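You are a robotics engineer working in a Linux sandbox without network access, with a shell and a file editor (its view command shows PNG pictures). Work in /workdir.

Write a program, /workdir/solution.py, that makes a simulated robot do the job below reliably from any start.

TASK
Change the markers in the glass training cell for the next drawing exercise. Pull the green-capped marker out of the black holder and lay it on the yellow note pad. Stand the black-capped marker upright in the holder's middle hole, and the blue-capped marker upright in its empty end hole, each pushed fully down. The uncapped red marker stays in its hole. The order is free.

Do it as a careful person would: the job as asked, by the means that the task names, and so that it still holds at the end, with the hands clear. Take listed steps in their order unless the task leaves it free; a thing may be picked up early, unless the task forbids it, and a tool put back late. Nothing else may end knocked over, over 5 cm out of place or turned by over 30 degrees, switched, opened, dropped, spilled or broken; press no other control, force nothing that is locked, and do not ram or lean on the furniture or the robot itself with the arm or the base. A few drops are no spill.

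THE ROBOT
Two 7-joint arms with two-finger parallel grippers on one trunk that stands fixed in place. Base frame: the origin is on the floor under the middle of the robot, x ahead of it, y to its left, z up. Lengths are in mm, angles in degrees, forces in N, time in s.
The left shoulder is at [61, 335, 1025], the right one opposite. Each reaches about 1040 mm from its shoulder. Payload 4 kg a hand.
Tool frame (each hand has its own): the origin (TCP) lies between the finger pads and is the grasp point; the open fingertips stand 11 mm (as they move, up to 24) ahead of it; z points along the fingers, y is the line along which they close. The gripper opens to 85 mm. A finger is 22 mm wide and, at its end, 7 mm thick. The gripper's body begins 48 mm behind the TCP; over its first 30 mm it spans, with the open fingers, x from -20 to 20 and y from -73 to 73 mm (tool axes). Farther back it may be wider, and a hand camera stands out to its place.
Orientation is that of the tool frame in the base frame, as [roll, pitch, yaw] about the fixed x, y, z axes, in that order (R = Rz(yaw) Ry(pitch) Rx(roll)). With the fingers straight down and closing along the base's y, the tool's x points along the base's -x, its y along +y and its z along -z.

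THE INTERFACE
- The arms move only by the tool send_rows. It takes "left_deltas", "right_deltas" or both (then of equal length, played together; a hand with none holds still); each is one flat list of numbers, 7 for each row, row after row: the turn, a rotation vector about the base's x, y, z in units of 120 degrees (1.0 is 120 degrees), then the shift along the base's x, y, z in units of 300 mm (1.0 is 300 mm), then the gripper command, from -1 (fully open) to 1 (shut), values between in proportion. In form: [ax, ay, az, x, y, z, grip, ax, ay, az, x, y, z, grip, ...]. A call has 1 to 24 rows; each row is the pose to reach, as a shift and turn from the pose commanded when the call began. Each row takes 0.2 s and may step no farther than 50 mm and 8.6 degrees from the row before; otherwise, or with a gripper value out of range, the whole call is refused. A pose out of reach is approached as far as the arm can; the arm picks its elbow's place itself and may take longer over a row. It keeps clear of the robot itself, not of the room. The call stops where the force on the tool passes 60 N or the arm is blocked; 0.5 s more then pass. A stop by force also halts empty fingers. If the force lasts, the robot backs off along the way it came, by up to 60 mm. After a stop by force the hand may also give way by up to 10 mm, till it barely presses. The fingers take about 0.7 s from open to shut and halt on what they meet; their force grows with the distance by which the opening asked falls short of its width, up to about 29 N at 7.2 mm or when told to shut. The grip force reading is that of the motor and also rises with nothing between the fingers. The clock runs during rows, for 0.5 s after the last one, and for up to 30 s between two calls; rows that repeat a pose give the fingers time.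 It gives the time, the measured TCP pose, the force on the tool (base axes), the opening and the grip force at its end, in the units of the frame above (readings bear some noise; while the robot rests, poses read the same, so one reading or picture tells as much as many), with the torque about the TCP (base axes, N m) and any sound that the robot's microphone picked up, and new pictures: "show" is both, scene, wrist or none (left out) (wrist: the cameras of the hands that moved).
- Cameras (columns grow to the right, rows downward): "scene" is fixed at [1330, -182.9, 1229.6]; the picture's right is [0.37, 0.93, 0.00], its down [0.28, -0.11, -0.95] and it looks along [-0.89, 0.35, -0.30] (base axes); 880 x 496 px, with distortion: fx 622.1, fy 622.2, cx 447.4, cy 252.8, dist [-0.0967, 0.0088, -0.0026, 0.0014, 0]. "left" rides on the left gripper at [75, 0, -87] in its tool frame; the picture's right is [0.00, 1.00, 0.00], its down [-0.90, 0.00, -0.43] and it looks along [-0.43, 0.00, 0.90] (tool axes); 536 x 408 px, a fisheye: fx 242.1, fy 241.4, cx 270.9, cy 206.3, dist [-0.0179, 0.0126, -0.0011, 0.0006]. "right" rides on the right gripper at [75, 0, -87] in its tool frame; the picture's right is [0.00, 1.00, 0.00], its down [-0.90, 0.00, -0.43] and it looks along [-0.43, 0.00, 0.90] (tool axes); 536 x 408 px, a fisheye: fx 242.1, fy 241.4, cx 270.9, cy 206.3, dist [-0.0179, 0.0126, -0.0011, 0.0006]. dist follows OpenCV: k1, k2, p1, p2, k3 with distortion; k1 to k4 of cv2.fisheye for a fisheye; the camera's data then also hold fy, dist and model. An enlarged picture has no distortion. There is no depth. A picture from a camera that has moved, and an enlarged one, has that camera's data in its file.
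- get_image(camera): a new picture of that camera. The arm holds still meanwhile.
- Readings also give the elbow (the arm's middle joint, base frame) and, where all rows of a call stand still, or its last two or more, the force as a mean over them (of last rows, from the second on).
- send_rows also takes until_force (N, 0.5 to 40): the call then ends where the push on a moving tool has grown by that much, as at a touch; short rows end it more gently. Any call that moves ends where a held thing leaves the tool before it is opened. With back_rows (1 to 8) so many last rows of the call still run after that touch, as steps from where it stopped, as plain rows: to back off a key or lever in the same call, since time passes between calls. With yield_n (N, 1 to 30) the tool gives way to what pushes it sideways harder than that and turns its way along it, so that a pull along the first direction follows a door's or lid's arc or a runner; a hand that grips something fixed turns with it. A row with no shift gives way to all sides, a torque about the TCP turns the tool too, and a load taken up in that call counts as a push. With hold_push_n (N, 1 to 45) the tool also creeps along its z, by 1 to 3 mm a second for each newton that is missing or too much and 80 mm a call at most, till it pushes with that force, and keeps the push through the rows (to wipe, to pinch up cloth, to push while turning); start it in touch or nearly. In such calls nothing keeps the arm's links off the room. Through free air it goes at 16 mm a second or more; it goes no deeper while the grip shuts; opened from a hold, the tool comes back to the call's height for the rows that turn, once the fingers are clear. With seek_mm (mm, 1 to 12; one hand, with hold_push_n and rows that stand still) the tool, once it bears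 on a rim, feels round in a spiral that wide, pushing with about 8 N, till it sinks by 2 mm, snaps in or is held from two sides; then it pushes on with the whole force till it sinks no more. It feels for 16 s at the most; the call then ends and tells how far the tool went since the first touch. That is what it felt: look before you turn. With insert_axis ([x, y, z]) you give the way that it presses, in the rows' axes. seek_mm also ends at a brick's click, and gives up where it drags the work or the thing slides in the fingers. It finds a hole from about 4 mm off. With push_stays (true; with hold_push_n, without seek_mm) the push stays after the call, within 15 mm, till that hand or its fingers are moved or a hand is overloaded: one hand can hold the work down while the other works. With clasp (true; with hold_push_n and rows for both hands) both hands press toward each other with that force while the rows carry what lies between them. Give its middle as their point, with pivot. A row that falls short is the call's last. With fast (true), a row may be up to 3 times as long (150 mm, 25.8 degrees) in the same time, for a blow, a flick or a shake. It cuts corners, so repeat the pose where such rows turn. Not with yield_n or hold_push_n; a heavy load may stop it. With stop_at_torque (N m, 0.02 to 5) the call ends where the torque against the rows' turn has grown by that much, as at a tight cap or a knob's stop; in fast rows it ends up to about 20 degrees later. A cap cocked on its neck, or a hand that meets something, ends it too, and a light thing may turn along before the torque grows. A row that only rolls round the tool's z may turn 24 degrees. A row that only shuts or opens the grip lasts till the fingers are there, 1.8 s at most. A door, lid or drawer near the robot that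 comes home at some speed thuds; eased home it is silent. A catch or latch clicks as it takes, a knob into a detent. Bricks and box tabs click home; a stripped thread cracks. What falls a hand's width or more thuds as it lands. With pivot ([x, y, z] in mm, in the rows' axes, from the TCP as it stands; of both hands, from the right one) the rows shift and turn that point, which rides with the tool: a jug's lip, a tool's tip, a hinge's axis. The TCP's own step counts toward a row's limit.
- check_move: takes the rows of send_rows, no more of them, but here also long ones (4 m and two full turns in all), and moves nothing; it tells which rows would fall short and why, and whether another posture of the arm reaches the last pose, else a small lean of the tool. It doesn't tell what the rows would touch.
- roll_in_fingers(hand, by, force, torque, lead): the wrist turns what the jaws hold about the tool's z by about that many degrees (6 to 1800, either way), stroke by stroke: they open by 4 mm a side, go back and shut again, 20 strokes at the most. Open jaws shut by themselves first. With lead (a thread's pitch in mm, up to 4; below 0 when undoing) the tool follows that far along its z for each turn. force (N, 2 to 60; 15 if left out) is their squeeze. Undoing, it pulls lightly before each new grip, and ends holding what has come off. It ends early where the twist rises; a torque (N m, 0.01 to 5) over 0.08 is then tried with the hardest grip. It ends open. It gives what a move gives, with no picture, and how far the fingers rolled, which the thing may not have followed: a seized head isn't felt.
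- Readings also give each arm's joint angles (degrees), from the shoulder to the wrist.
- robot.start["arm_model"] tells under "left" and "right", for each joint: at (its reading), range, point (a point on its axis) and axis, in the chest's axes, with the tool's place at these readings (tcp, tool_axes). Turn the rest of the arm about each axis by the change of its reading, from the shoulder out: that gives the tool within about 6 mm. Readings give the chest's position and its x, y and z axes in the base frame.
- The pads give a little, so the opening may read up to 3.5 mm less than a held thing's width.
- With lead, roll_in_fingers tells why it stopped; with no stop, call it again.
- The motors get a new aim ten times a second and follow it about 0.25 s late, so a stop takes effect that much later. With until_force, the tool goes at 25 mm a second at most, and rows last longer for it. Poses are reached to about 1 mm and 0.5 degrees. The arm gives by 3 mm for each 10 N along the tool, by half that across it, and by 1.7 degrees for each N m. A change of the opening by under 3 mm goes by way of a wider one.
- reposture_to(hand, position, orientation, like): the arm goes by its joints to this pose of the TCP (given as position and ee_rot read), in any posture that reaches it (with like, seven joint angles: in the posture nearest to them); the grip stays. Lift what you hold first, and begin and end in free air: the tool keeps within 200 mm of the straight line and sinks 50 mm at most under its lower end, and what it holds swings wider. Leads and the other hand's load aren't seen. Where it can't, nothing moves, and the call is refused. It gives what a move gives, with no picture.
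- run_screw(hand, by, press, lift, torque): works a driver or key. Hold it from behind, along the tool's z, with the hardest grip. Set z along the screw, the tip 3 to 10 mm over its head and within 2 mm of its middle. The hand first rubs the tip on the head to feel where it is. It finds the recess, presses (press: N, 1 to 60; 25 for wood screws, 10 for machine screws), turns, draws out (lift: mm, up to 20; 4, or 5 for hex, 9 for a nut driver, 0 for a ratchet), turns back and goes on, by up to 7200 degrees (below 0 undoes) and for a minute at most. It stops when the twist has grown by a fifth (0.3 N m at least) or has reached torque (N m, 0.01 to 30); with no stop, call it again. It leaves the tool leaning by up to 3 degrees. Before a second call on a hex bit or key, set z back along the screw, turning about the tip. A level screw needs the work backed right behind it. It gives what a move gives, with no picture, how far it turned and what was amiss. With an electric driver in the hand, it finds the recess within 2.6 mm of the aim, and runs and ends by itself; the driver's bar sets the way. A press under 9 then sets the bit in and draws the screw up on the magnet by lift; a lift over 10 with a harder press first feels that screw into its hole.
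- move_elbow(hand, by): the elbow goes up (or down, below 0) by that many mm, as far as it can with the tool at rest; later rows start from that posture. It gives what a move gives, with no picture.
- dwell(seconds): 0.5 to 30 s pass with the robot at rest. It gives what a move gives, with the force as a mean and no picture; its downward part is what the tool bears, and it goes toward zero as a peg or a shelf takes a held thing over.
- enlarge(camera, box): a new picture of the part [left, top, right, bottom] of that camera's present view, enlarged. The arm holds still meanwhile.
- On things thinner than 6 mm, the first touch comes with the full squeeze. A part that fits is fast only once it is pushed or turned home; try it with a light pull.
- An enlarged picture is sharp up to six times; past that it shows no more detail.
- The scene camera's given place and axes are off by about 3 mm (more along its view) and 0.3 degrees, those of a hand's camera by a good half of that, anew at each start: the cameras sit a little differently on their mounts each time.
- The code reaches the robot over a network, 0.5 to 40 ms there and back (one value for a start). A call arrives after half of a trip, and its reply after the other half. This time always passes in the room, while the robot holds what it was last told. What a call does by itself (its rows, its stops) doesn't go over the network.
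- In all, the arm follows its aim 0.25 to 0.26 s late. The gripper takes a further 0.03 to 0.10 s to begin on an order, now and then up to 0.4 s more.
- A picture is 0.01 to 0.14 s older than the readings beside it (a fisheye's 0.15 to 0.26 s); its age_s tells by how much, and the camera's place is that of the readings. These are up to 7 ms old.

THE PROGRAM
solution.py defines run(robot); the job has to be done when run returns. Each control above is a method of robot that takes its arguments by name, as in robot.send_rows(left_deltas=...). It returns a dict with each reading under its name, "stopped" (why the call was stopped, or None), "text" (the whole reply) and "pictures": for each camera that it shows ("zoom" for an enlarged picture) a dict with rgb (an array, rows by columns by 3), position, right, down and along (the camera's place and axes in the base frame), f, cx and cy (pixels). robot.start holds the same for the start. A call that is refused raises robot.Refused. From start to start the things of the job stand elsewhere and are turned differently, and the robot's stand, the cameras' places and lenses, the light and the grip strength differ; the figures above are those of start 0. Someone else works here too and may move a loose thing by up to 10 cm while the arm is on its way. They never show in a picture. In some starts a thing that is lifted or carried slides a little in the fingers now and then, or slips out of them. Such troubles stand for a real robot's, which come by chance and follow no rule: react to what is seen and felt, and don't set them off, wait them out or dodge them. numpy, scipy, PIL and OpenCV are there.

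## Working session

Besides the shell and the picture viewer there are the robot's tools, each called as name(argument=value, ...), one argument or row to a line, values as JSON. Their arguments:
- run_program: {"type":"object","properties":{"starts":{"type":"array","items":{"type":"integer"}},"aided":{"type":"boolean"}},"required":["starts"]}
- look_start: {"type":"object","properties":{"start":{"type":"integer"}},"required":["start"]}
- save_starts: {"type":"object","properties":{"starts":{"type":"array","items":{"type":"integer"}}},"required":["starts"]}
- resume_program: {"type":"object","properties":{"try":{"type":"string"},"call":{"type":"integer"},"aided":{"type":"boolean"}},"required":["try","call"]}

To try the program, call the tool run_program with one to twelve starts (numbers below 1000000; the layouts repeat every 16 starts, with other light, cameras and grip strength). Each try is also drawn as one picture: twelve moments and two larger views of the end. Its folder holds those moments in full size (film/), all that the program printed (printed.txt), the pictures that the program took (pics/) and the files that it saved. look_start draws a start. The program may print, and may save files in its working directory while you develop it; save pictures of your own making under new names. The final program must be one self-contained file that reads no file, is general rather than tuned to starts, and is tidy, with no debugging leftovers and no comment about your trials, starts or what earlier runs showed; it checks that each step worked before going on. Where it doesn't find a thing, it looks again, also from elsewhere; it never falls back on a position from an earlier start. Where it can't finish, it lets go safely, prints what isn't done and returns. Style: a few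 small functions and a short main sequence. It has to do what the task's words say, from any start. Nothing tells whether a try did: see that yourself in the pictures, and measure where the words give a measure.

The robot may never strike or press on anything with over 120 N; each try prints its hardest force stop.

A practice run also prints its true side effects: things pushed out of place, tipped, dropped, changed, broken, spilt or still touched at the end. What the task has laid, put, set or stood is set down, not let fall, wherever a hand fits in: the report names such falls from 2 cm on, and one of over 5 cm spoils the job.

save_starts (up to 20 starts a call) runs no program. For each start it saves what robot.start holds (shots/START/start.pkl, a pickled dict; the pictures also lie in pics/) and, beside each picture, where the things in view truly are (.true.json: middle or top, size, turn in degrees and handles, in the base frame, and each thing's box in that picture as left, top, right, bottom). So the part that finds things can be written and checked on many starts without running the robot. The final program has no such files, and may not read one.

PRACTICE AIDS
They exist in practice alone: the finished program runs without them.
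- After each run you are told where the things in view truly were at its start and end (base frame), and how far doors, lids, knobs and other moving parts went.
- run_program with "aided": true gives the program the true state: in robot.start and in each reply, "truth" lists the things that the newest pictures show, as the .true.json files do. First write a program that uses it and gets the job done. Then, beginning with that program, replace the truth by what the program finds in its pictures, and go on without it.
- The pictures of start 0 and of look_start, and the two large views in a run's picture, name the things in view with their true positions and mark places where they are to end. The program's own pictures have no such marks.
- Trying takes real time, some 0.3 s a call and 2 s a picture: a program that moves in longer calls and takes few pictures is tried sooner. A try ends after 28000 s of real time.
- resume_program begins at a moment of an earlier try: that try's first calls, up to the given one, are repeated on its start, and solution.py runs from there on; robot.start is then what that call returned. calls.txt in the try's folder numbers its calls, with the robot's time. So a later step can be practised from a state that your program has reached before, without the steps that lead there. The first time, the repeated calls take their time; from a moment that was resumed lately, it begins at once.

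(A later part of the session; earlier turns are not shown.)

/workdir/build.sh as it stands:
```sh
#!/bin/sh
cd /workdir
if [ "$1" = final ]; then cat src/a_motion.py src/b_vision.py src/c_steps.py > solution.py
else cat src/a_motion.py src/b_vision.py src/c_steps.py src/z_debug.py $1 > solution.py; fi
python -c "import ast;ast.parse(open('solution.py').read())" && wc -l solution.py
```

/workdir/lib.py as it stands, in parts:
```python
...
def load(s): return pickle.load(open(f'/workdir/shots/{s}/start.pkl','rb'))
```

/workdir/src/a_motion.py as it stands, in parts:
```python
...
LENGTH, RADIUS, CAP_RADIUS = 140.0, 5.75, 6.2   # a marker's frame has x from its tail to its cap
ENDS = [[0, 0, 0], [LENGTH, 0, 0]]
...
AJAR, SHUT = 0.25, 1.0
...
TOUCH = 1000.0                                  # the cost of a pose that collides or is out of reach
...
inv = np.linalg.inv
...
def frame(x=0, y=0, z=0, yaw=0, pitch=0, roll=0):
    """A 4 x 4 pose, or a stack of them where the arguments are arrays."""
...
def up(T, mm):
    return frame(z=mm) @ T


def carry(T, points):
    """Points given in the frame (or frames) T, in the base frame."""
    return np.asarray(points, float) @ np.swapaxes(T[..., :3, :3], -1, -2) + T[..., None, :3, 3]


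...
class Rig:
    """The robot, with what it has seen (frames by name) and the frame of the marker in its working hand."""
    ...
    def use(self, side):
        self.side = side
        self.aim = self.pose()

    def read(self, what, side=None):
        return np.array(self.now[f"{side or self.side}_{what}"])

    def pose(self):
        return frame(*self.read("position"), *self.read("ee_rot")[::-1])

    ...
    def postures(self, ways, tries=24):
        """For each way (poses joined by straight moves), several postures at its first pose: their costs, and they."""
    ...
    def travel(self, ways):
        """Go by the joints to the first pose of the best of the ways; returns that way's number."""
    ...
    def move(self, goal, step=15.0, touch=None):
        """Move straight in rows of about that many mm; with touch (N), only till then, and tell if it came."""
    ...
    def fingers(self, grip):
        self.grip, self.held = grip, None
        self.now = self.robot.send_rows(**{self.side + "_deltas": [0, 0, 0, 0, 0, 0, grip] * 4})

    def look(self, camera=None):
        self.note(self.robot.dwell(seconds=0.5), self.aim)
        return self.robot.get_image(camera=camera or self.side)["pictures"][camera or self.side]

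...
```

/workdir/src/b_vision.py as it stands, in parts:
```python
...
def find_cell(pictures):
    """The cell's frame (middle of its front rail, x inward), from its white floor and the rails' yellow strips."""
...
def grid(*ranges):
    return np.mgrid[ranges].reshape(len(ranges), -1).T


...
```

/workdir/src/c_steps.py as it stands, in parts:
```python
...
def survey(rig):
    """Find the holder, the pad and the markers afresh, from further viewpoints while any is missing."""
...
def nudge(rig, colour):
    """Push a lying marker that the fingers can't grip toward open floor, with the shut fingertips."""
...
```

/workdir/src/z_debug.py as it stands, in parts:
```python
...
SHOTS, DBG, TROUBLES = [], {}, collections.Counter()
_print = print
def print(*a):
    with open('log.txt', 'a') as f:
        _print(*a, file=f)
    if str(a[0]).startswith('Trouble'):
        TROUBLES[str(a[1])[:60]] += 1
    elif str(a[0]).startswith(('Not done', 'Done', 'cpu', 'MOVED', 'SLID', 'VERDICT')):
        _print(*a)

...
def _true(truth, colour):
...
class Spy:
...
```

run_program(
  starts=[212,213,214,215,1000,1001,1002,1003,1004,1005,1006,1007],
)

```text
start 212: the program ran to its end; ended at 294 s after 162 calls; force stops 0; side effects: none; picture: runs/019_start212/film.png
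truly, at the start (base frame, mm): green marker middle [739.0, 331.0, 943.0], turned 180.0 degrees; note pad middle [624.0, -21.0, 850.0], turned 19.0 degrees; black marker middle [672.0, 305.0, 851.0], turned 159.0 degrees; black marker holder second hole top [778.0, 331.0, 877.0], turned -179.0 degrees; blue marker middle [766.0, 172.0, 851.0], turned -90.0 degrees; black marker holder third hole top [739.0, 331.0, 877.0], turned -179.0 degrees; cell door middle [251.0, 451.0, 1227.0], turned to 105.0 degrees (shut 0.0, open 110.0); cell door handle middle [-15.0, 568.0, 1170.0], turned to 0.0 degrees (shut 0.0, open 90.0); marker cap middle [655.0, 252.0, 852.0], turned 159.0 degrees
truly, at the end (base frame, mm): green marker middle [622.0, -29.0, 859.0], turned -159.0 degrees; note pad middle [624.0, -22.0, 850.0], turned 19.0 degrees; black marker middle [778.0, 330.0, 943.0], turned -116.0 degrees; black marker holder second hole top [778.0, 331.0, 877.0], turned -179.0 degrees; blue marker middle [738.0, 330.0, 943.0], turned -114.0 degrees; black marker holder third hole top [739.0, 331.0, 877.0], turned -179.0 degrees; cell door middle [251.0, 451.0, 1227.0], turned to 105.0 degrees (shut 0.0, open 110.0)
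truly, parts that move: cell door turns from 0 (shut) to 110 (open) degrees: 105 at the start, 105 to 105 on the way, 105 at the end; cell door handle turns from 0 (shut) to 90 (open) degrees: 0 at the start, 0 to 0 on the way, 0 at the end; toy car wheel turns from 0 (shut) to 360 (open) degrees: 0 at the start, 0 to 0 on the way, 0 at the end; toy car wheel turns from 0 (shut) to 360 (open) degrees: 0 at the start, 0 to 0 on the way, 0 at the end; toy car wheel turns from 0 (shut) to 360 (open) degrees: 0 at the start, 0 to 0 on the way, 0 at the end; toy car wheel turns from 0 (shut) to 360 (open) degrees: 0 at the start, 0 to 0 on the way, 0 at the end; controller main switch turns from 0 (shut) to 90 (open) degrees: 90 at the start, 90 to 90 on the way, 90 at the end
Done.

start 213: the program ran to its end; ended at 299 s after 165 calls; force stops 0; side effects: none; picture: runs/019_start213/film.png
truly, at the start (base frame, mm): green marker middle [739.0, 331.0, 943.0], turned -180.0 degrees; note pad middle [648.0, -39.0, 850.0], turned 56.0 degrees; black marker middle [672.0, 306.0, 851.0], turned 159.0 degrees; black marker holder second hole top [778.0, 332.0, 877.0], turned -179.0 degrees; blue marker middle [766.0, 172.0, 851.0], turned -90.0 degrees; black marker holder third hole top [739.0, 331.0, 877.0], turned -179.0 degrees; cell door middle [251.0, 451.0, 1227.0], turned to 105.0 degrees (shut 0.0, open 110.0); marker cap middle [655.0, 252.0, 852.0], turned 159.0 degrees
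truly, at the end (base frame, mm): green marker middle [654.0, -44.0, 859.0], turned -140.0 degrees; note pad middle [648.0, -39.0, 850.0], turned 56.0 degrees; black marker middle [779.0, 331.0, 943.0], turned -116.0 degrees; black marker holder second hole top [778.0, 332.0, 877.0], turned -179.0 degrees; blue marker middle [739.0, 330.0, 943.0], turned -158.0 degrees; black marker holder third hole top [739.0, 331.0, 877.0], turned -179.0 degrees; cell door middle [251.0, 451.0, 1227.0], turned to 105.0 degrees (shut 0.0, open 110.0)
truly, parts that move: cell door turns from 0 (shut) to 110 (open) degrees: 105 at the start, 105 to 105 on the way, 105 at the end; toy car wheel turns from 0 (shut) to 360 (open) degrees: 0 at the start, 0 to 0 on the way, 0 at the end; toy car wheel turns from 0 (shut) to 360 (open) degrees: 0 at the start, 0 to 0 on the way, 0 at the end; toy car wheel turns from 0 (shut) to 360 (open) degrees: 0 at the start, 0 to 0 on the way, 0 at the end; toy car wheel turns from 0 (shut) to 360 (open) degrees: 0 at the start, 0 to 0 on the way, 0 at the end; controller main switch turns from 0 (shut) to 90 (open) degrees: 90 at the start, 90 to 90 on the way, 90 at the end; cell door handle turns from 0 (shut) to 90 (open) degrees: 0 at the start, 0 to 0 on the way, 0 at the end
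Trouble: the marker slipped out of the fingers
Done.

start 214: the program ran to its end; ended at 291 s after 148 calls; force stops 0; side effects: none; picture: runs/019_start214/film.png
truly, at the start (base frame, mm): green marker middle [739.0, 281.0, 943.0], turned 180.0 degrees; note pad middle [655.0, -132.0, 850.0], turned -121.0 degrees; black marker middle [672.0, 255.0, 851.0], turned 159.0 degrees; black marker holder second hole top [778.0, 281.0, 877.0], turned -179.0 degrees; blue marker middle [766.0, 122.0, 851.0], turned -90.0 degrees; black marker holder third hole top [739.0, 281.0, 877.0], turned -179.0 degrees; cell door middle [251.0, 401.0, 1227.0], turned to 105.0 degrees (shut 0.0, open 110.0); marker cap middle [739.0, 281.0, 999.0], turned 180.0 degrees; marker cap middle [655.0, 202.0, 852.0], turned 159.0 degrees
truly, at the end (base frame, mm): green marker middle [656.0, -138.0, 859.0], turned -150.0 degrees; note pad middle [654.0, -133.0, 850.0], turned -121.0 degrees; black marker middle [779.0, 283.0, 943.0], turned -116.0 degrees; black marker holder second hole top [778.0, 281.0, 877.0], turned -179.0 degrees; blue marker middle [739.0, 282.0, 943.0], turned -101.0 degrees; black marker holder third hole top [739.0, 281.0, 877.0], turned -179.0 degrees; cell door middle [251.0, 401.0, 1227.0], turned to 105.0 degrees (shut 0.0, open 110.0); cell door handle middle [-15.0, 518.0, 1170.0], turned to 0.0 degrees (shut 0.0, open 90.0)
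truly, parts that move: cell door turns from 0 (shut) to 110 (open) degrees: 105 at the start, 105 to 105 on the way, 105 at the end; toy car wheel turns from 0 (shut) to 360 (open) degrees: 0 at the start, 0 to 0 on the way, 0 at the end; controller main switch turns from 0 (shut) to 90 (open) degrees: 90 at the start, 90 to 90 on the way, 90 at the end; toy car wheel turns from 0 (shut) to 360 (open) degrees: 0 at the start, 0 to 0 on the way, 0 at the end; toy car wheel turns from 0 (shut) to 360 (open) degrees: 0 at the start, 0 to 0 on the way, 0 at the end; cell door handle turns from 0 (shut) to 90 (open) degrees: 0 at the start, 0 to 0 on the way, 0 at the end
Done.

start 215: the program ran to its end; ended at 341 s after 187 calls; force stops 0; side effects: none; picture: runs/019_start215/film.png
truly, at the start (base frame, mm): green marker middle [689.0, 281.0, 943.0], turned -180.0 degrees; note pad middle [598.0, -81.0, 850.0], turned 118.0 degrees; black marker middle [622.0, 256.0, 851.0], turned 159.0 degrees; black marker holder second hole top [728.0, 282.0, 877.0], turned -179.0 degrees; blue marker middle [716.0, 122.0, 851.0], turned -90.0 degrees; black marker holder third hole top [689.0, 281.0, 877.0], turned -179.0 degrees; cell door middle [201.0, 401.0, 1227.0], turned to 105.0 degrees (shut 0.0, open 110.0); marker cap middle [689.0, 281.0, 999.0], turned -180.0 degrees; marker cap middle [605.0, 202.0, 852.0], turned 159.0 degrees
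truly, at the end (base frame, mm): green marker middle [603.0, -75.0, 859.0], turned -85.0 degrees; note pad middle [598.0, -81.0, 850.0], turned 118.0 degrees; black marker middle [727.0, 282.0, 943.0], turned -114.0 degrees; black marker holder second hole top [728.0, 282.0, 877.0], turned -179.0 degrees; blue marker middle [689.0, 281.0, 943.0], turned -99.0 degrees; black marker holder third hole top [689.0, 281.0, 877.0], turned -179.0 degrees; cell door middle [201.0, 401.0, 1227.0], turned to 105.0 degrees (shut 0.0, open 110.0)
truly, parts that move: cell door turns from 0 (shut) to 110 (open) degrees: 105 at the start, 105 to 105 on the way, 105 at the end; toy car wheel turns from 0 (shut) to 360 (open) degrees: 0 at the start, 0 to 0 on the way, 0 at the end; controller main switch turns from 0 (shut) to 90 (open) degrees: 90 at the start, 90 to 90 on the way, 90 at the end; toy car wheel turns from 0 (shut) to 360 (open) degrees: 0 at the start, 0 to 0 on the way, 0 at the end; toy car wheel turns from 0 (shut) to 360 (open) degrees: 0 at the start, 0 to 0 on the way, 0 at the end
Done.

start 1000: the program ran to its end; ended at 522 s after 276 calls; force stops 0; side effects: none; picture: runs/019_start1000/film.png
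truly, at the start (base frame, mm): green marker middle [739.0, 281.0, 943.0], turned -180.0 degrees; note pad middle [783.0, -95.0, 848.0], turned -171.0 degrees; black marker middle [672.0, 256.0, 851.0], turned 159.0 degrees; black marker holder second hole top [778.0, 282.0, 877.0], turned -179.0 degrees; blue marker middle [766.0, 122.0, 851.0], turned -90.0 degrees; black marker holder third hole top [739.0, 281.0, 877.0], turned -179.0 degrees; cell door middle [251.0, 401.0, 1227.0], turned to 105.0 degrees (shut 0.0, open 110.0); marker cap middle [739.0, 281.0, 999.0], turned -180.0 degrees; marker cap middle [655.0, 202.0, 852.0], turned 159.0 degrees
truly, at the end (base frame, mm): green marker middle [786.0, -101.0, 857.0], turned -142.0 degrees; note pad middle [783.0, -94.0, 848.0], turned -171.0 degrees; black marker middle [777.0, 283.0, 943.0], turned -155.0 degrees; black marker holder second hole top [778.0, 282.0, 877.0], turned -179.0 degrees; blue marker middle [739.0, 282.0, 943.0], turned -109.0 degrees; black marker holder third hole top [739.0, 281.0, 877.0], turned -179.0 degrees; cell door middle [251.0, 401.0, 1227.0], turned to 105.0 degrees (shut 0.0, open 110.0)
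truly, parts that move: cell door turns from 0 (shut) to 110 (open) degrees: 105 at the start, 105 to 105 on the way, 105 at the end; toy car wheel turns from 0 (shut) to 360 (open) degrees: 0 at the start, 0 to 0 on the way, 0 at the end; toy car wheel turns from 0 (shut) to 360 (open) degrees: 0 at the start, 0 to 0 on the way, 0 at the end; toy car wheel turns from 0 (shut) to 360 (open) degrees: 0 at the start, 0 to 0 on the way, 0 at the end; cell door handle turns from 0 (shut) to 90 (open) degrees: 0 at the start, 0 to 0 on the way, 0 at the end
Trouble: the marker slipped out of the fingers
Trouble: the marker slipped out of the fingers
Trouble: the marker slipped out of the fingers
Trouble: the marker slipped out of the fingers
Trouble: the marker slipped out of the fingers
Done.

start 1001: the program ran to its end; ended at 312 s after 166 calls; force stops 0; side effects: none; picture: runs/019_start1001/film.png
truly, at the start (base frame, mm): green marker middle [739.0, 281.0, 943.0], turned 180.0 degrees; note pad middle [632.0, -90.0, 850.0], turned 103.0 degrees; black marker middle [672.0, 255.0, 851.0], turned 159.0 degrees; black marker holder second hole top [778.0, 281.0, 877.0], turned -179.0 degrees; blue marker middle [766.0, 122.0, 851.0], turned -90.0 degrees; black marker holder third hole top [739.0, 281.0, 877.0], turned -179.0 degrees; cell door middle [251.0, 401.0, 1227.0], turned to 105.0 degrees (shut 0.0, open 110.0); cell door handle middle [-15.0, 518.0, 1170.0], turned to 0.0 degrees (shut 0.0, open 90.0); marker cap middle [655.0, 202.0, 852.0], turned 159.0 degrees
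truly, at the end (base frame, mm): green marker middle [635.0, -90.0, 859.0], turned -90.0 degrees; note pad middle [632.0, -90.0, 850.0], turned 103.0 degrees; black marker middle [777.0, 282.0, 943.0], turned -115.0 degrees; black marker holder second hole top [778.0, 281.0, 877.0], turned -179.0 degrees; blue marker middle [739.0, 281.0, 943.0], turned -119.0 degrees; black marker holder third hole top [739.0, 281.0, 877.0], turned -179.0 degrees; cell door middle [251.0, 401.0, 1227.0], turned to 105.0 degrees (shut 0.0, open 110.0)
truly, parts that move: cell door turns from 0 (shut) to 110 (open) degrees: 105 at the start, 105 to 105 on the way, 105 at the end; cell door handle turns from 0 (shut) to 90 (open) degrees: 0 at the start, 0 to 0 on the way, 0 at the end; toy car wheel turns from 0 (shut) to 360 (open) degrees: 0 at the start, 0 to 0 on the way, 0 at the end; controller main switch turns from 0 (shut) to 90 (open) degrees: 90 at the start, 90 to 90 on the way, 90 at the end; toy car wheel turns from 0 (shut) to 360 (open) degrees: 0 at the start, 0 to 0 on the way, 0 at the end; toy car wheel turns from 0 (shut) to 360 (open) degrees: 0 at the start, 0 to 0 on the way, 0 at the end
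Done.

start 1002: the program ran to its end; ended at 273 s after 141 calls; force stops 0; side effects: none; picture: runs/019_start1002/film.png
truly, at the start (base frame, mm): green marker middle [686.0, -288.0, 943.0], turned 135.0 degrees; note pad middle [427.0, -479.0, 850.0], turned 73.0 degrees; black marker middle [621.0, -259.0, 851.0], turned 114.0 degrees; black marker holder second hole top [714.0, -315.0, 877.0], turned 136.0 degrees; blue marker middle [593.0, -420.0, 851.0], turned -135.0 degrees; black marker holder third hole top [686.0, -288.0, 877.0], turned 136.0 degrees; cell door middle [426.0, 141.0, 1227.0], turned to 105.0 degrees (shut 0.0, open 110.0); marker cap middle [686.0, -288.0, 999.0], turned 135.0 degrees; marker cap middle [571.0, -285.0, 852.0], turned 114.0 degrees; marker cap middle [634.0, -458.0, 852.0], turned -135.0 degrees
truly, at the end (base frame, mm): green marker middle [426.0, -474.0, 859.0], turned 44.0 degrees; note pad middle [427.0, -479.0, 850.0], turned 73.0 degrees; black marker middle [715.0, -315.0, 943.0], turned -128.0 degrees; blue marker middle [686.0, -288.0, 943.0], turned -113.0 degrees; cell door middle [426.0, 141.0, 1227.0], turned to 105.0 degrees (shut 0.0, open 110.0); cell door handle middle [320.0, 412.0, 1170.0], turned to 0.0 degrees (shut 0.0, open 90.0)
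truly, parts that move: cell door turns from 0 (shut) to 110 (open) degrees: 105 at the start, 105 to 105 on the way, 105 at the end; cell door handle turns from 0 (shut) to 90 (open) degrees: 0 at the start, 0 to 0 on the way, 0 at the end; toy car wheel turns from 0 (shut) to 360 (open) degrees: 0 at the start, 0 to 0 on the way, 0 at the end; toy car wheel turns from 0 (shut) to 360 (open) degrees: 0 at the start, 0 to 0 on the way, 0 at the end; toy car wheel turns from 0 (shut) to 360 (open) degrees: 0 at the start, 0 to 0 on the way, 0 at the end
Done.

start 1003: the program ran to its end; ended at 305 s after 158 calls; force stops 0; side effects: none; picture: runs/019_start1003/film.png
truly, at the start (base frame, mm): green marker middle [739.0, 281.0, 943.0], turned 180.0 degrees; note pad middle [764.0, 19.0, 848.0], turned 90.0 degrees; black marker middle [672.0, 255.0, 851.0], turned 159.0 degrees; black marker holder second hole top [778.0, 281.0, 877.0], turned -179.0 degrees; blue marker middle [766.0, 122.0, 851.0], turned -90.0 degrees; black marker holder third hole top [739.0, 281.0, 877.0], turned -179.0 degrees; cell door middle [251.0, 401.0, 1227.0], turned to 105.0 degrees (shut 0.0, open 110.0); marker cap middle [739.0, 281.0, 999.0], turned 180.0 degrees; marker cap middle [655.0, 202.0, 852.0], turned 159.0 degrees
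truly, at the end (base frame, mm): green marker middle [768.0, 23.0, 857.0], turned -87.0 degrees; note pad middle [764.0, 19.0, 848.0], turned 90.0 degrees; black marker middle [777.0, 281.0, 943.0], turned -116.0 degrees; black marker holder second hole top [778.0, 281.0, 877.0], turned -179.0 degrees; blue marker middle [741.0, 281.0, 943.0], turned -114.0 degrees; black marker holder third hole top [739.0, 281.0, 877.0], turned -179.0 degrees; cell door middle [251.0, 401.0, 1227.0], turned to 105.0 degrees (shut 0.0, open 110.0)
truly, parts that move: cell door turns from 0 (shut) to 110 (open) degrees: 105 at the start, 105 to 105 on the way, 105 at the end; toy car wheel turns from 0 (shut) to 360 (open) degrees: 0 at the start, 0 to 0 on the way, 0 at the end; toy car wheel turns from 0 (shut) to 360 (open) degrees: 0 at the start, 0 to 0 on the way, 0 at the end; toy car wheel turns from 0 (shut) to 360 (open) degrees: 0 at the start, 0 to 0 on the way, 0 at the end; controller main switch turns from 0 (shut) to 90 (open) degrees: 90 at the start, 90 to 90 on the way, 90 at the end
Done.

start 1004: the program ran to its end; ended at 343 s after 190 calls; force stops 0; side effects: none; picture: runs/019_start1004/film.png
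truly, at the start (base frame, mm): green marker middle [689.0, 331.0, 943.0], turned 180.0 degrees; note pad middle [627.0, 8.0, 850.0], turned 142.0 degrees; black marker middle [622.0, 305.0, 851.0], turned 159.0 degrees; black marker holder second hole top [728.0, 332.0, 877.0], turned -179.0 degrees; blue marker middle [716.0, 172.0, 851.0], turned -90.0 degrees; black marker holder third hole top [689.0, 331.0, 877.0], turned -179.0 degrees; cell door middle [201.0, 451.0, 1227.0], turned to 105.0 degrees (shut 0.0, open 110.0); marker cap middle [689.0, 331.0, 999.0], turned 180.0 degrees; marker cap middle [605.0, 252.0, 852.0], turned 159.0 degrees
truly, at the end (base frame, mm): green marker middle [626.0, 6.0, 859.0], turned 169.0 degrees; note pad middle [627.0, 8.0, 850.0], turned 142.0 degrees; black marker middle [728.0, 332.0, 943.0], turned 111.0 degrees; black marker holder second hole top [728.0, 332.0, 877.0], turned -179.0 degrees; blue marker middle [689.0, 332.0, 943.0], turned -99.0 degrees; black marker holder third hole top [689.0, 331.0, 877.0], turned -179.0 degrees; cell door middle [201.0, 451.0, 1227.0], turned to 105.0 degrees (shut 0.0, open 110.0)
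truly, parts that move: cell door turns from 0 (shut) to 110 (open) degrees: 105 at the start, 105 to 105 on the way, 105 at the end; toy car wheel turns from 0 (shut) to 360 (open) degrees: 0 at the start, 0 to 0 on the way, 0 at the end; toy car wheel turns from 0 (shut) to 360 (open) degrees: 0 at the start, 0 to 0 on the way, 0 at the end; toy car wheel turns from 0 (shut) to 360 (open) degrees: 0 at the start, 0 to 0 on the way, 0 at the end; controller main switch turns from 0 (shut) to 90 (open) degrees: 90 at the start, 90 to 90 on the way, 90 at the end
Trouble: the marker slipped out of the fingers
Done.

start 1005: the program ran to its end; ended at 284 s after 144 calls; force stops 0; side effects: none; picture: runs/019_start1005/film.png
truly, at the start (base frame, mm): green marker middle [739.0, 381.0, 943.0], turned 180.0 degrees; note pad middle [755.0, 18.0, 848.0], turned -161.0 degrees; black marker middle [672.0, 355.0, 851.0], turned 159.0 degrees; black marker holder second hole top [778.0, 381.0, 877.0], turned -179.0 degrees; blue marker middle [766.0, 222.0, 851.0], turned -90.0 degrees; black marker holder third hole top [739.0, 381.0, 877.0], turned -179.0 degrees; cell door middle [251.0, 501.0, 1227.0], turned to 105.0 degrees (shut 0.0, open 110.0); cell door handle middle [-15.0, 618.0, 1170.0], turned to 0.0 degrees (shut 0.0, open 90.0)
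truly, at the end (base frame, mm): green marker middle [758.0, 17.0, 857.0], turned -145.0 degrees; note pad middle [755.0, 18.0, 848.0], turned -161.0 degrees; black marker middle [778.0, 381.0, 943.0], turned -114.0 degrees; black marker holder second hole top [778.0, 381.0, 877.0], turned -179.0 degrees; blue marker middle [739.0, 381.0, 943.0], turned -112.0 degrees; black marker holder third hole top [739.0, 381.0, 877.0], turned -179.0 degrees; cell door middle [251.0, 501.0, 1227.0], turned to 105.0 degrees (shut 0.0, open 110.0)
truly, parts that move: cell door turns from 0 (shut) to 110 (open) degrees: 105 at the start, 105 to 105 on the way, 105 at the end; cell door handle turns from 0 (shut) to 90 (open) degrees: 0 at the start, 0 to 0 on the way, 0 at the end; toy car wheel turns from 0 (shut) to 360 (open) degrees: 0 at the start, 0 to 0 on the way, 0 at the end; toy car wheel turns from 0 (shut) to 360 (open) degrees: 0 at the start, 0 to 0 on the way, 0 at the end; toy car wheel turns from 0 (shut) to 360 (open) degrees: 0 at the start, 0 to 0 on the way, 0 at the end; controller main switch turns from 0 (shut) to 90 (open) degrees: 90 at the start, 90 to 90 on the way, 90 at the end
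Done.

start 1006: the program ran to its end; ended at 326 s after 180 calls; force stops 0; side effects: none; picture: runs/019_start1006/film.png
truly, at the start (base frame, mm): green marker middle [689.0, 331.0, 943.0], turned -180.0 degrees; note pad middle [683.0, -69.0, 848.0], turned 44.0 degrees; black marker middle [622.0, 306.0, 851.0], turned 159.0 degrees; blue marker middle [716.0, 172.0, 851.0], turned -90.0 degrees; black marker holder third hole top [689.0, 331.0, 877.0], turned -179.0 degrees; cell door middle [201.0, 451.0, 1227.0], turned to 105.0 degrees (shut 0.0, open 110.0); marker cap middle [689.0, 331.0, 999.0], turned -180.0 degrees; marker cap middle [605.0, 252.0, 852.0], turned 159.0 degrees
truly, at the end (base frame, mm): green marker middle [680.0, -69.0, 857.0], turned -107.0 degrees; note pad middle [683.0, -69.0, 848.0], turned 43.0 degrees; black marker middle [728.0, 333.0, 943.0], turned -112.0 degrees; black marker holder second hole top [728.0, 332.0, 877.0], turned -179.0 degrees; blue marker middle [689.0, 332.0, 943.0], turned 18.0 degrees; black marker holder third hole top [689.0, 331.0, 877.0], turned -179.0 degrees; cell door middle [201.0, 451.0, 1227.0], turned to 105.0 degrees (shut 0.0, open 110.0)
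truly, parts that move: cell door turns from 0 (shut) to 110 (open) degrees: 105 at the start, 105 to 105 on the way, 105 at the end; toy car wheel turns from 0 (shut) to 360 (open) degrees: 0 at the start, 0 to 0 on the way, 0 at the end; toy car wheel turns from 0 (shut) to 360 (open) degrees: 0 at the start, 0 to 0 on the way, 0 at the end; toy car wheel turns from 0 (shut) to 360 (open) degrees: 0 at the start, 0 to 0 on the way, 0 at the end; toy car wheel turns from 0 (shut) to 360 (open) degrees: 0 at the start, 0 to 0 on the way, 0 at the end
Trouble: the marker slipped out of the fingers
Trouble: the marker slipped out of the fingers
Trouble: the marker slipped out of the fingers
Done.

start 1007: the program ran to its end; ended at 540 s after 329 calls; force stops 0; side effects: none; picture: runs/019_start1007/film.png
truly, at the start (base frame, mm): green marker middle [689.0, 281.0, 943.0], turned -180.0 degrees; note pad middle [601.0, -66.0, 850.0], turned -111.0 degrees; black marker middle [622.0, 256.0, 851.0], turned 159.0 degrees; black marker holder second hole top [728.0, 282.0, 877.0], turned -179.0 degrees; blue marker middle [716.0, 122.0, 851.0], turned -90.0 degrees; black marker holder third hole top [689.0, 281.0, 877.0], turned -179.0 degrees; cell door middle [201.0, 401.0, 1227.0], turned to 105.0 degrees (shut 0.0, open 110.0); marker cap middle [689.0, 281.0, 999.0], turned -180.0 degrees; marker cap middle [605.0, 202.0, 852.0], turned 159.0 degrees
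truly, at the end (base frame, mm): green marker middle [604.0, -70.0, 859.0], turned -141.0 degrees; note pad middle [600.0, -67.0, 850.0], turned -111.0 degrees; black marker middle [759.0, 243.0, 851.0], turned -91.0 degrees; black marker holder second hole top [727.0, 282.0, 877.0], turned -179.0 degrees; blue marker middle [689.0, 283.0, 943.0], turned -97.0 degrees; black marker holder third hole top [689.0, 281.0, 877.0], turned -179.0 degrees; cell door middle [201.0, 401.0, 1227.0], turned to 105.0 degrees (shut 0.0, open 110.0)
truly, parts that move: cell door turns from 0 (shut) to 110 (open) degrees: 105 at the start, 105 to 105 on the way, 105 at the end; toy car wheel turns from 0 (shut) to 360 (open) degrees: 0 at the start, 0 to 0 on the way, 0 at the end; toy car wheel turns from 0 (shut) to 360 (open) degrees: 0 at the start, 0 to 0 on the way, 0 at the end; toy car wheel turns from 0 (shut) to 360 (open) degrees: 0 at the start, 0 to 0 on the way, 0 at the end
Trouble: the marker slipped out of the fingers
Trouble: the marker is out of the hand's reach
Trouble: the marker is out of the hand's reach
Trouble: the marker is out of the hand's reach
Trouble: the marker is out of the hand's reach
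Trouble: the marker is out of the hand's reach
Trouble: the marker is out of the hand's reach
Trouble: the marker is out of the hand's reach
Trouble: the marker is out of the hand's reach
Trouble: the marker is out of the hand's reach
Trouble: the marker is out of the hand's reach
Trouble: the marker is out of the hand's reach
Trouble: the marker slipped out of the fingers
Not done: the black marker.
```

```bash
cd /workdir && ls runs/019_start1007/pics | grep png | tr '\n' ' '; grep -n get_image runs/019_start1007/calls.txt | head -14; python - <<'E'
from PIL import Image
import glob
f=sorted(glob.glob('/workdir/runs/019_start1007/pics/*left.png'))
W=Image.new('RGB',(536*3,816))
for i,k in enumerate((4,5)): W.paste(Image.open(f[k]),(0,408*i))
W.paste(Image.open(f[5]).crop((60,0,328,204)).resize((1072,816),Image.LANCZOS),(536,0)); W.save('/workdir/pics/a.png'); print(f[4],f[5])
E
```

```text
000_left.png 000_right.png 000_scene.png 016_scene.png 018_left.png 027_left.png 054_scene.png 056_left.png 062_left.png 071_left.png 099_scene.png 101_left.png 107_left.png 116_scene.png 118_left.png 124_left.png 133_scene.png 135_left.png 140_left.png 149_scene.png 151_left.png 156_left.png 165_scene.png 167_left.png 172_left.png 181_scene.png 183_left.png 188_left.png 197_scene.png 199_left.png 204_left.png 213_scene.png 215_left.png 220_left.png 229_scene.png 231_left.png 236_left.png 245_scene.png 247_left.png 252_left.png 261_scene.png 263_left.png 268_left.png 277_scene.png 279_left.png 284_left.png 290_left.png 308_scene.png 310_left.png 315_left.png 321_left.png 333_left.png 354_scene.png 356_left.png 361_left.png 13:13 22.4 s get_image
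15:15 23.4 s get_image
22:22 39.5 s get_image
42:42 80.3 s get_image
44:44 81.3 s get_image
49:49 89.1 s get_image
56:56 102.8 s get_image
78:78 144.8 s get_image
80:80 145.8 s get_image
85:85 153.3 s get_image
93:93 166.5 s get_image
95:95 167.5 s get_image
100:100 175.7 s get_image
108:108 189.4 s get_image
/workdir/runs/019_start1007/pics/062_left.png /workdir/runs/019_start1007/pics/071_left.png
```

View /workdir/pics/a.png

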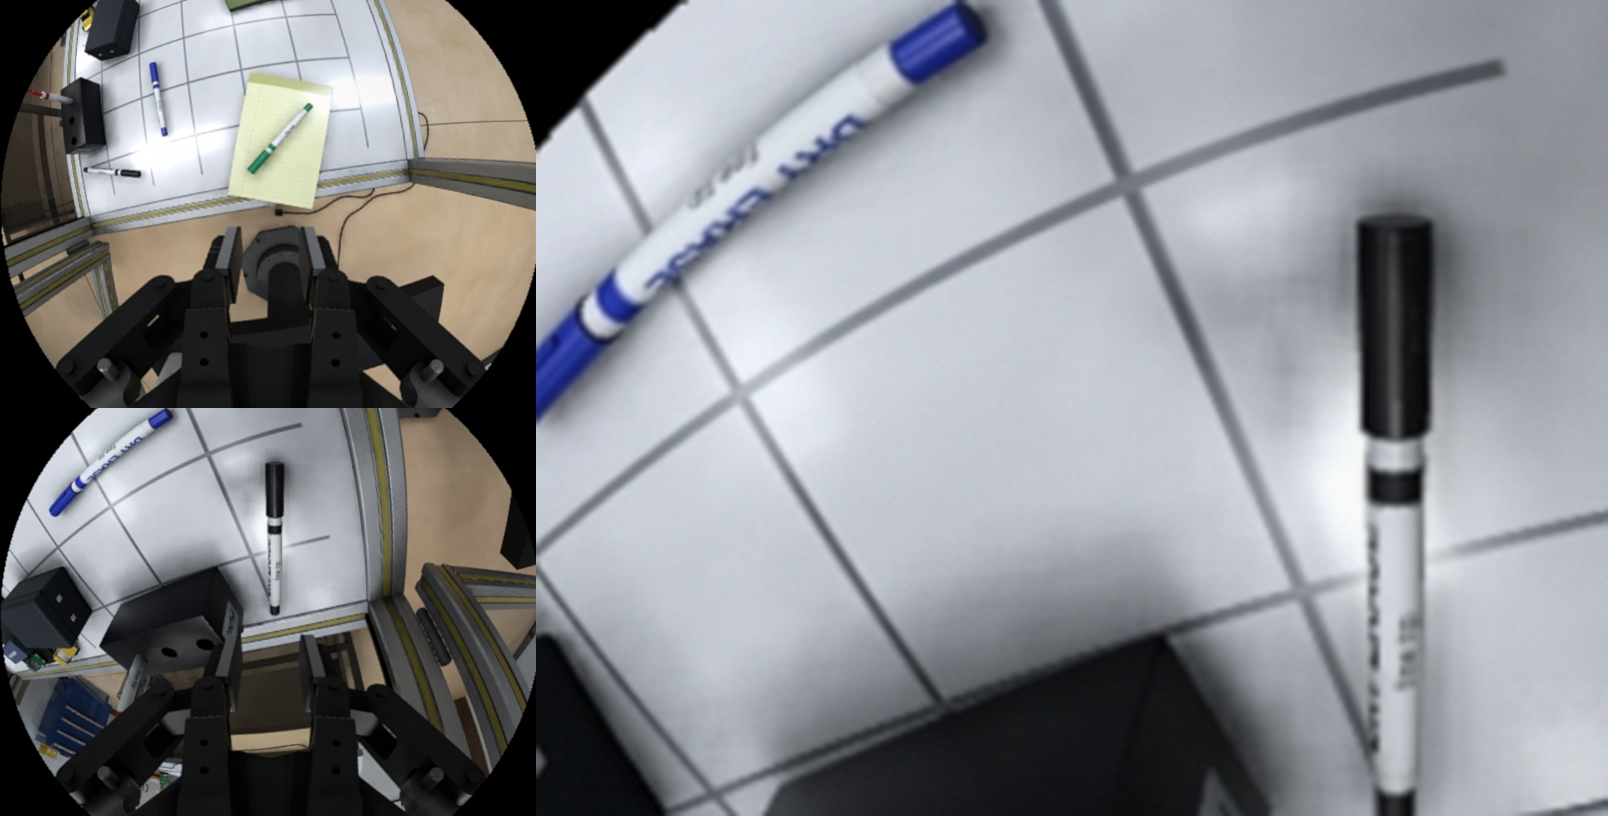

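```bash
cd /workdir && python - <<'E'
from PIL import Image
d='/workdir/runs/019_start1007/pics/'
W=Image.new('RGB',(536*3,816))
for i,k in enumerate(('101','107')): W.paste(Image.open(d+k+'_left.png'),(0,408*i))
W.paste(Image.open(d+'107_left.png').crop((60,0,328,204)).resize((1072,816),Image.LANCZOS),(536,0)); W.save('/workdir/pics/a.png')
E
sed -n 55,90p runs/019_start1007/calls.txt | tr '\n' ';'
```

```text
55 102.8 s dwell;56 102.8 s get_image;57 106.3 s send_rows;58 110.7 s send_rows;59 111.4 s send_rows;60 113.1 s send_rows;61 115.0 s send_rows;62 117.5 s reposture_to;63 119.5 s reposture_to;64 121.5 s reposture_to;65 123.5 s reposture_to;66 125.5 s reposture_to;67 127.6 s reposture_to;68 129.6 s reposture_to;69 131.6 s reposture_to;70 133.3 s send_rows;71 135.8 s send_rows;72 137.2 s send_rows;73 138.9 s reposture_to;74 140.5 s reposture_to;75 142.1 s reposture_to;76 143.8 s reposture_to;77 144.8 s dwell;78 144.8 s get_image;79 145.8 s dwell;80 145.8 s get_image;81 150.5 s reposture_to;82 151.4 s reposture_to;83 152.3 s reposture_to;84 153.3 s dwell;85 153.3 s get_image;86 158.8 s send_rows;87 161.4 s send_rows;88 162.7 s send_rows;89 163.7 s reposture_to;90 164.6 s reposture_to;
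```

View /workdir/pics/a.png

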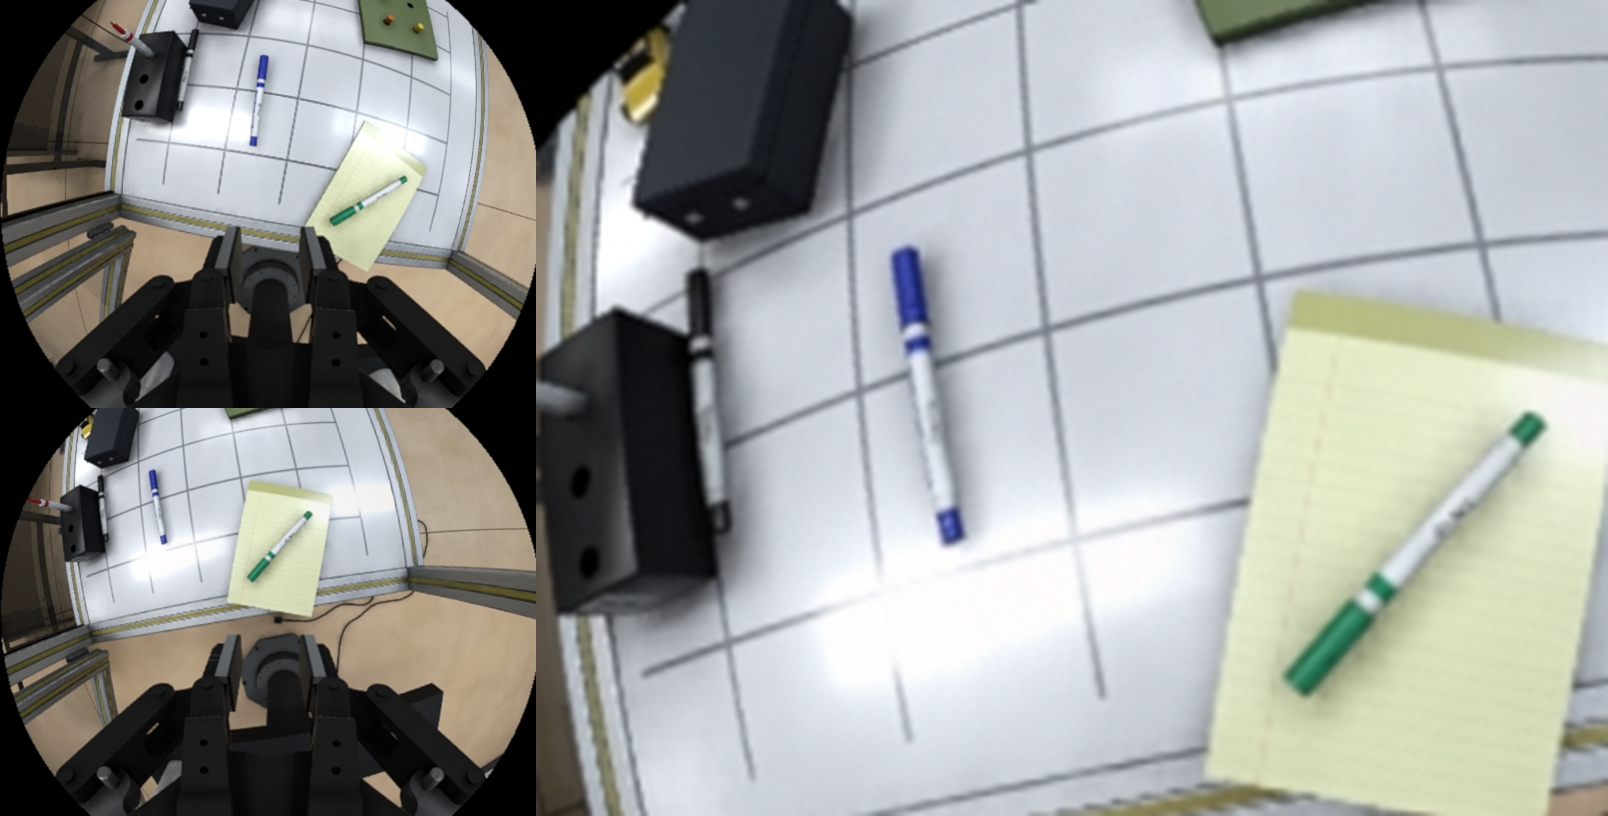

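save_starts(
  starts=[1007,130],
)

```text
shots/1007: start.pkl, pics/000_scene.true.json, pics/000_right.true.json, pics/000_left.true.json
shots/130: start.pkl, pics/000_scene.true.json, pics/000_right.true.json, pics/000_left.true.json
```

```bash
cd /workdir && cat > src/w_drag.py <<'E'


# ================================================================ experiment: friction drag
def ends_now(rig, c):
    rig.look(); return _true(DBG.get('truth'), c)


def run(robot):
    st = pickle.load(open('/workdir/shots/1007/start.pkl', 'rb'))
    cell = find_cell(st['pictures'].values())
    spy = Spy(robot); now = dict(st); now.update({k: v for k, v in robot.start.items() if k != 'pictures'}); now['arm_model'] = st['arm_model']
    spy.start = now
    rig = Rig(spy, cell); rig.use('left'); rig.fingers(AJAR)
    c = 'black'
    for force, x in PLAN:
        survey(rig)
        m = rig.seen.pop(c); rig.fingers(SHUT)
        _print('marker in holder', carry(inv(rig.seen['holder']) @ m, ENDS).ravel())
        s = -1 if m[0, 0] > 0 else 1
        x = x if s < 0 else 140 - x
        roll, lean, spin, y = grid(np.s_[-30:31:15], np.s_[-45:46:15], np.s_[0:360:90], np.s_[-5:6:5]).T
        hands = frame(roll=roll) @ frame(0, y, RADIUS, 0, lean) @ frame(yaw=spin, roll=180) @ frame(z=-24)
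        starts, stops = m @ frame(x) @ hands, m @ frame(x + 70 * s) @ hands
        ways = np.stack([up(starts, 90), starts, stops, up(stops, 90)], 1)
        costs = rig.postures(ways, 8)[0].min(1) + np.abs(roll) * 3
        order = np.argsort(costs)[:4]
        _print([(roll[k], lean[k], spin[k], y[k], round(costs[k])) for k in order], (costs < TOUCH).sum())
        k = order[rig.travel(ways[order])]
        _, start, stop, _ = ways[k]
        rig.move(up(start, 25))
        rig.move(up(start, -14), 1.2, touch=2)
        _print('touch at', (rig.aim - start)[2, 3])
        shift = (stop - start)[:3, 3]
        for part in range(3):
            rows = [[0, 0, 0, *(shift / 3 * f / 300), SHUT] for f in np.arange(1, 7) / 6]
            rig.now = spy.send_rows(left_deltas=np.ravel(rows).tolist(), hold_push_n=force, insert_axis=[0, 0, -1]); rig.aim = rig.pose()
            _print(rig.read('position'), rig.read('contact_force'), rig.now['stopped'], [t['centre'] for t in rig.now.get('truth') or [] if t['name'] in (c + ' marker', 'black marker holder')])
        rig.move(up(rig.aim, 90), 8); rig.fingers(AJAR)
    survey(rig)
    _print('marker in holder', carry(inv(rig.seen['holder']) @ rig.seen[c], ENDS).ravel())


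PLAN = [(4, 20)]
E
./build.sh src/w_drag.py
```

```text
934 solution.py
```

resume_program(
  try="019_start1007",
  call=76,
  aided=true,
)

```text
start 1007: the program ran to its end; ended at 206 s after 38 calls; force stops 0; side effects: none; picture: runs/021_start1007/film.png
truly, at the start (base frame, mm): green marker middle [689.0, 281.0, 943.0], turned -180.0 degrees; note pad middle [601.0, -66.0, 850.0], turned -111.0 degrees; black marker middle [622.0, 256.0, 851.0], turned 159.0 degrees; black marker holder second hole top [728.0, 282.0, 877.0], turned -179.0 degrees; blue marker middle [716.0, 122.0, 851.0], turned -90.0 degrees; black marker holder third hole top [689.0, 281.0, 877.0], turned -179.0 degrees; cell door middle [201.0, 401.0, 1227.0], turned to 105.0 degrees (shut 0.0, open 110.0); marker cap middle [689.0, 281.0, 999.0], turned -180.0 degrees; marker cap middle [605.0, 202.0, 852.0], turned 159.0 degrees
truly, at the end (base frame, mm): green marker middle [606.0, -69.0, 859.0], turned -139.0 degrees; note pad middle [601.0, -67.0, 850.0], turned -111.0 degrees; black marker middle [738.0, 210.0, 851.0], turned 88.0 degrees; black marker holder second hole top [728.0, 282.0, 877.0], turned -179.0 degrees; blue marker middle [716.0, 122.0, 851.0], turned -90.0 degrees; black marker holder third hole top [689.0, 281.0, 877.0], turned -179.0 degrees; marker cap middle [572.0, -24.0, 860.0], turned -139.0 degrees; marker cap middle [772.0, 124.0, 852.0], turned -90.0 degrees; red marker middle [766.0, 282.0, 943.0], turned -180.0 degrees
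truly, parts that move: cell door turns from 0 (shut) to 110 (open) degrees: 105 at the start, 105 to 105 on the way, 105 at the end; toy car wheel turns from 0 (shut) to 360 (open) degrees: 0 at the start, 0 to 0 on the way, 0 at the end; toy car wheel turns from 0 (shut) to 360 (open) degrees: 0 at the start, 0 to 0 on the way, 0 at the end; toy car wheel turns from 0 (shut) to 360 (open) degrees: 0 at the start, 0 to 0 on the way, 0 at the end
marker in holder [-45.  -64.9   5.8  94.9 -71.3   5.8]
[(np.int64(0), np.int64(-15), np.int64(270), np.int64(-5), 17), (np.int64(0), np.int64(-30), np.int64(270), np.int64(-5), 25), (np.int64(0), np.int64(-15), np.int64(270), np.int64(0), 25), (np.int64(0), np.int64(-30), np.int64(270), np.int64(0), 28)] 102
touch at -0.18221983093758354
MOVED black marker [758. 210. 851.] [747. 211. 851.] #20-21
[687.1 209.6 879.2] [ 1.6 -0.4  2.3] None [[747.0, 211.0, 851.0], [739.0, 282.0, 876.0]]
MOVED black marker [747. 211. 851.] [737. 210. 852.] #21-22
[661.4 210.6 877.1] [-0.1  0.1  0.5] None [[737.0, 210.0, 852.0], [739.0, 282.0, 876.0]]
[639.7 212.2 869.1] [1.3 1.  3.2] None [[738.0, 210.0, 851.0], [739.0, 282.0, 876.0]]
marker in holder [-65.6 -63.9   5.8  74.1 -73.    5.8]
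```

```bash
cd /workdir && python - <<'E'
s=open('src/w_drag.py').read()
s=s.replace("""    for force, x in PLAN:
""","""    if PUSH:
        survey(rig)
        m = rig.seen[c]; gap = -30 - RADIUS - carry(inv(rig.seen['holder']) @ m, [[70, 0, 0]])[0, 1]
        globals()['ranked_strokes'] = lambda rig, marker: np.array([(70, -27, 0, gap + 27 - 14)])
        nudge(rig, c)
        _print('call', DBG['n'])
    for force, x in PLAN:
""").replace("PLAN = [(4, 20)]","PUSH, PLAN = True, [(4, 90), (4, 90)]").replace("frame(x + 70 * s)","frame(x + 100 * s)")
s=s.replace("[(roll[k], lean[k], spin[k], y[k], round(costs[k])) for k in order]","np.c_[roll, lean, spin, y, costs][order].ravel()")
open('src/w_drag.py','w').write(s)
E
./build.sh src/w_drag.py
```

```text
940 solution.py
```

resume_program(
  try="019_start1007",
  call=76,
  aided=true,
)

```text
start 1007: the program ran to its end; ended at 282 s after 85 calls; force stops 0; side effects: none; picture: runs/022_start1007/film.png
truly, at the start (base frame, mm): green marker middle [689.0, 281.0, 943.0], turned -180.0 degrees; note pad middle [601.0, -66.0, 850.0], turned -111.0 degrees; black marker middle [622.0, 256.0, 851.0], turned 159.0 degrees; black marker holder second hole top [728.0, 282.0, 877.0], turned -179.0 degrees; blue marker middle [716.0, 122.0, 851.0], turned -90.0 degrees; black marker holder third hole top [689.0, 281.0, 877.0], turned -179.0 degrees; cell door middle [201.0, 401.0, 1227.0], turned to 105.0 degrees (shut 0.0, open 110.0); marker cap middle [689.0, 281.0, 999.0], turned -180.0 degrees; marker cap middle [605.0, 202.0, 852.0], turned 159.0 degrees
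truly, at the end (base frame, mm): green marker middle [606.0, -69.0, 859.0], turned -139.0 degrees; note pad middle [601.0, -67.0, 850.0], turned -111.0 degrees; black marker middle [611.0, 213.0, 851.0], turned 104.0 degrees; black marker holder second hole top [728.0, 282.0, 877.0], turned -179.0 degrees; blue marker middle [716.0, 122.0, 851.0], turned -90.0 degrees; black marker holder third hole top [689.0, 281.0, 877.0], turned -179.0 degrees; marker cap middle [572.0, -24.0, 860.0], turned -139.0 degrees; marker cap middle [666.0, 224.0, 852.0], turned 104.0 degrees; marker cap middle [772.0, 124.0, 852.0], turned -90.0 degrees; red marker middle [766.0, 282.0, 943.0], turned -180.0 degrees
truly, parts that move: cell door turns from 0 (shut) to 110 (open) degrees: 105 at the start, 105 to 105 on the way, 105 at the end; toy car wheel turns from 0 (shut) to 360 (open) degrees: 0 at the start, 0 to 0 on the way, 0 at the end; toy car wheel turns from 0 (shut) to 360 (open) degrees: 0 at the start, 0 to 0 on the way, 0 at the end; toy car wheel turns from 0 (shut) to 360 (open) degrees: 0 at the start, 0 to 0 on the way, 0 at the end
MOVED black marker [758. 211. 851.] [757. 234. 851.] #20-21
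call 23
marker in holder [-44.7 -54.9   5.8  93.4 -31.9   5.8]
[ 15.  -30.  270.   -5.   73.   15.  -30.   90.   -5.   74.   15.  -30.  270.    0.   82.4  15.  -30.   90.    0.   83.9] 30
touch at 2.513630434643119
MOVED black marker [757. 234. 851.] [727. 231. 851.] #44-45
[741.  220.5 876.3] [1.3 0.1 2.7] None [[727.0, 231.0, 851.0], [739.0, 282.0, 876.0]]
MOVED black marker [727. 231. 851.] [697. 228. 851.] #45-46
[709.  215.4 875.9] [ 1.5 -0.6  2.2] None [[697.0, 228.0, 851.0], [739.0, 282.0, 876.0]]
MOVED black marker [697. 228. 851.] [667. 225. 851.] #46-47
[675.9 210.3 875.5] [ 1.9 -0.1  4.2] None [[667.0, 225.0, 851.0], [739.0, 282.0, 876.0]]
marker in holder [-135.8  -69.5    5.8    0.3  -36.9    5.8]
[  0.  -30.  270.   -5.   24.1   0.  -15.  270.   -5.   26.6   0.  -45.    0.   -5.   29.7   0.  -30.  270.    0.   30.7] 90
touch at 2.0153903091734264
MOVED black marker [665. 226. 851.] [634. 217. 851.] #68-69
[649.4 216.2 878.9] [ 0.9 -0.7  3.3] None [[634.0, 217.0, 851.0], [739.0, 282.0, 876.0]]
MOVED black marker [634. 217. 851.] [611. 213. 851.] #69-70
[617.7 209.9 879.1] [2.5 0.3 4.2] None [[611.0, 213.0, 851.0], [739.0, 282.0, 876.0]]
[584.4 202.1 878.5] [1.1 0.  4.3] None [[611.0, 213.0, 851.0], [739.0, 282.0, 876.0]]
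marker in holder [-190.7  -81.3    5.8  -54.5  -49.3    5.8]
```

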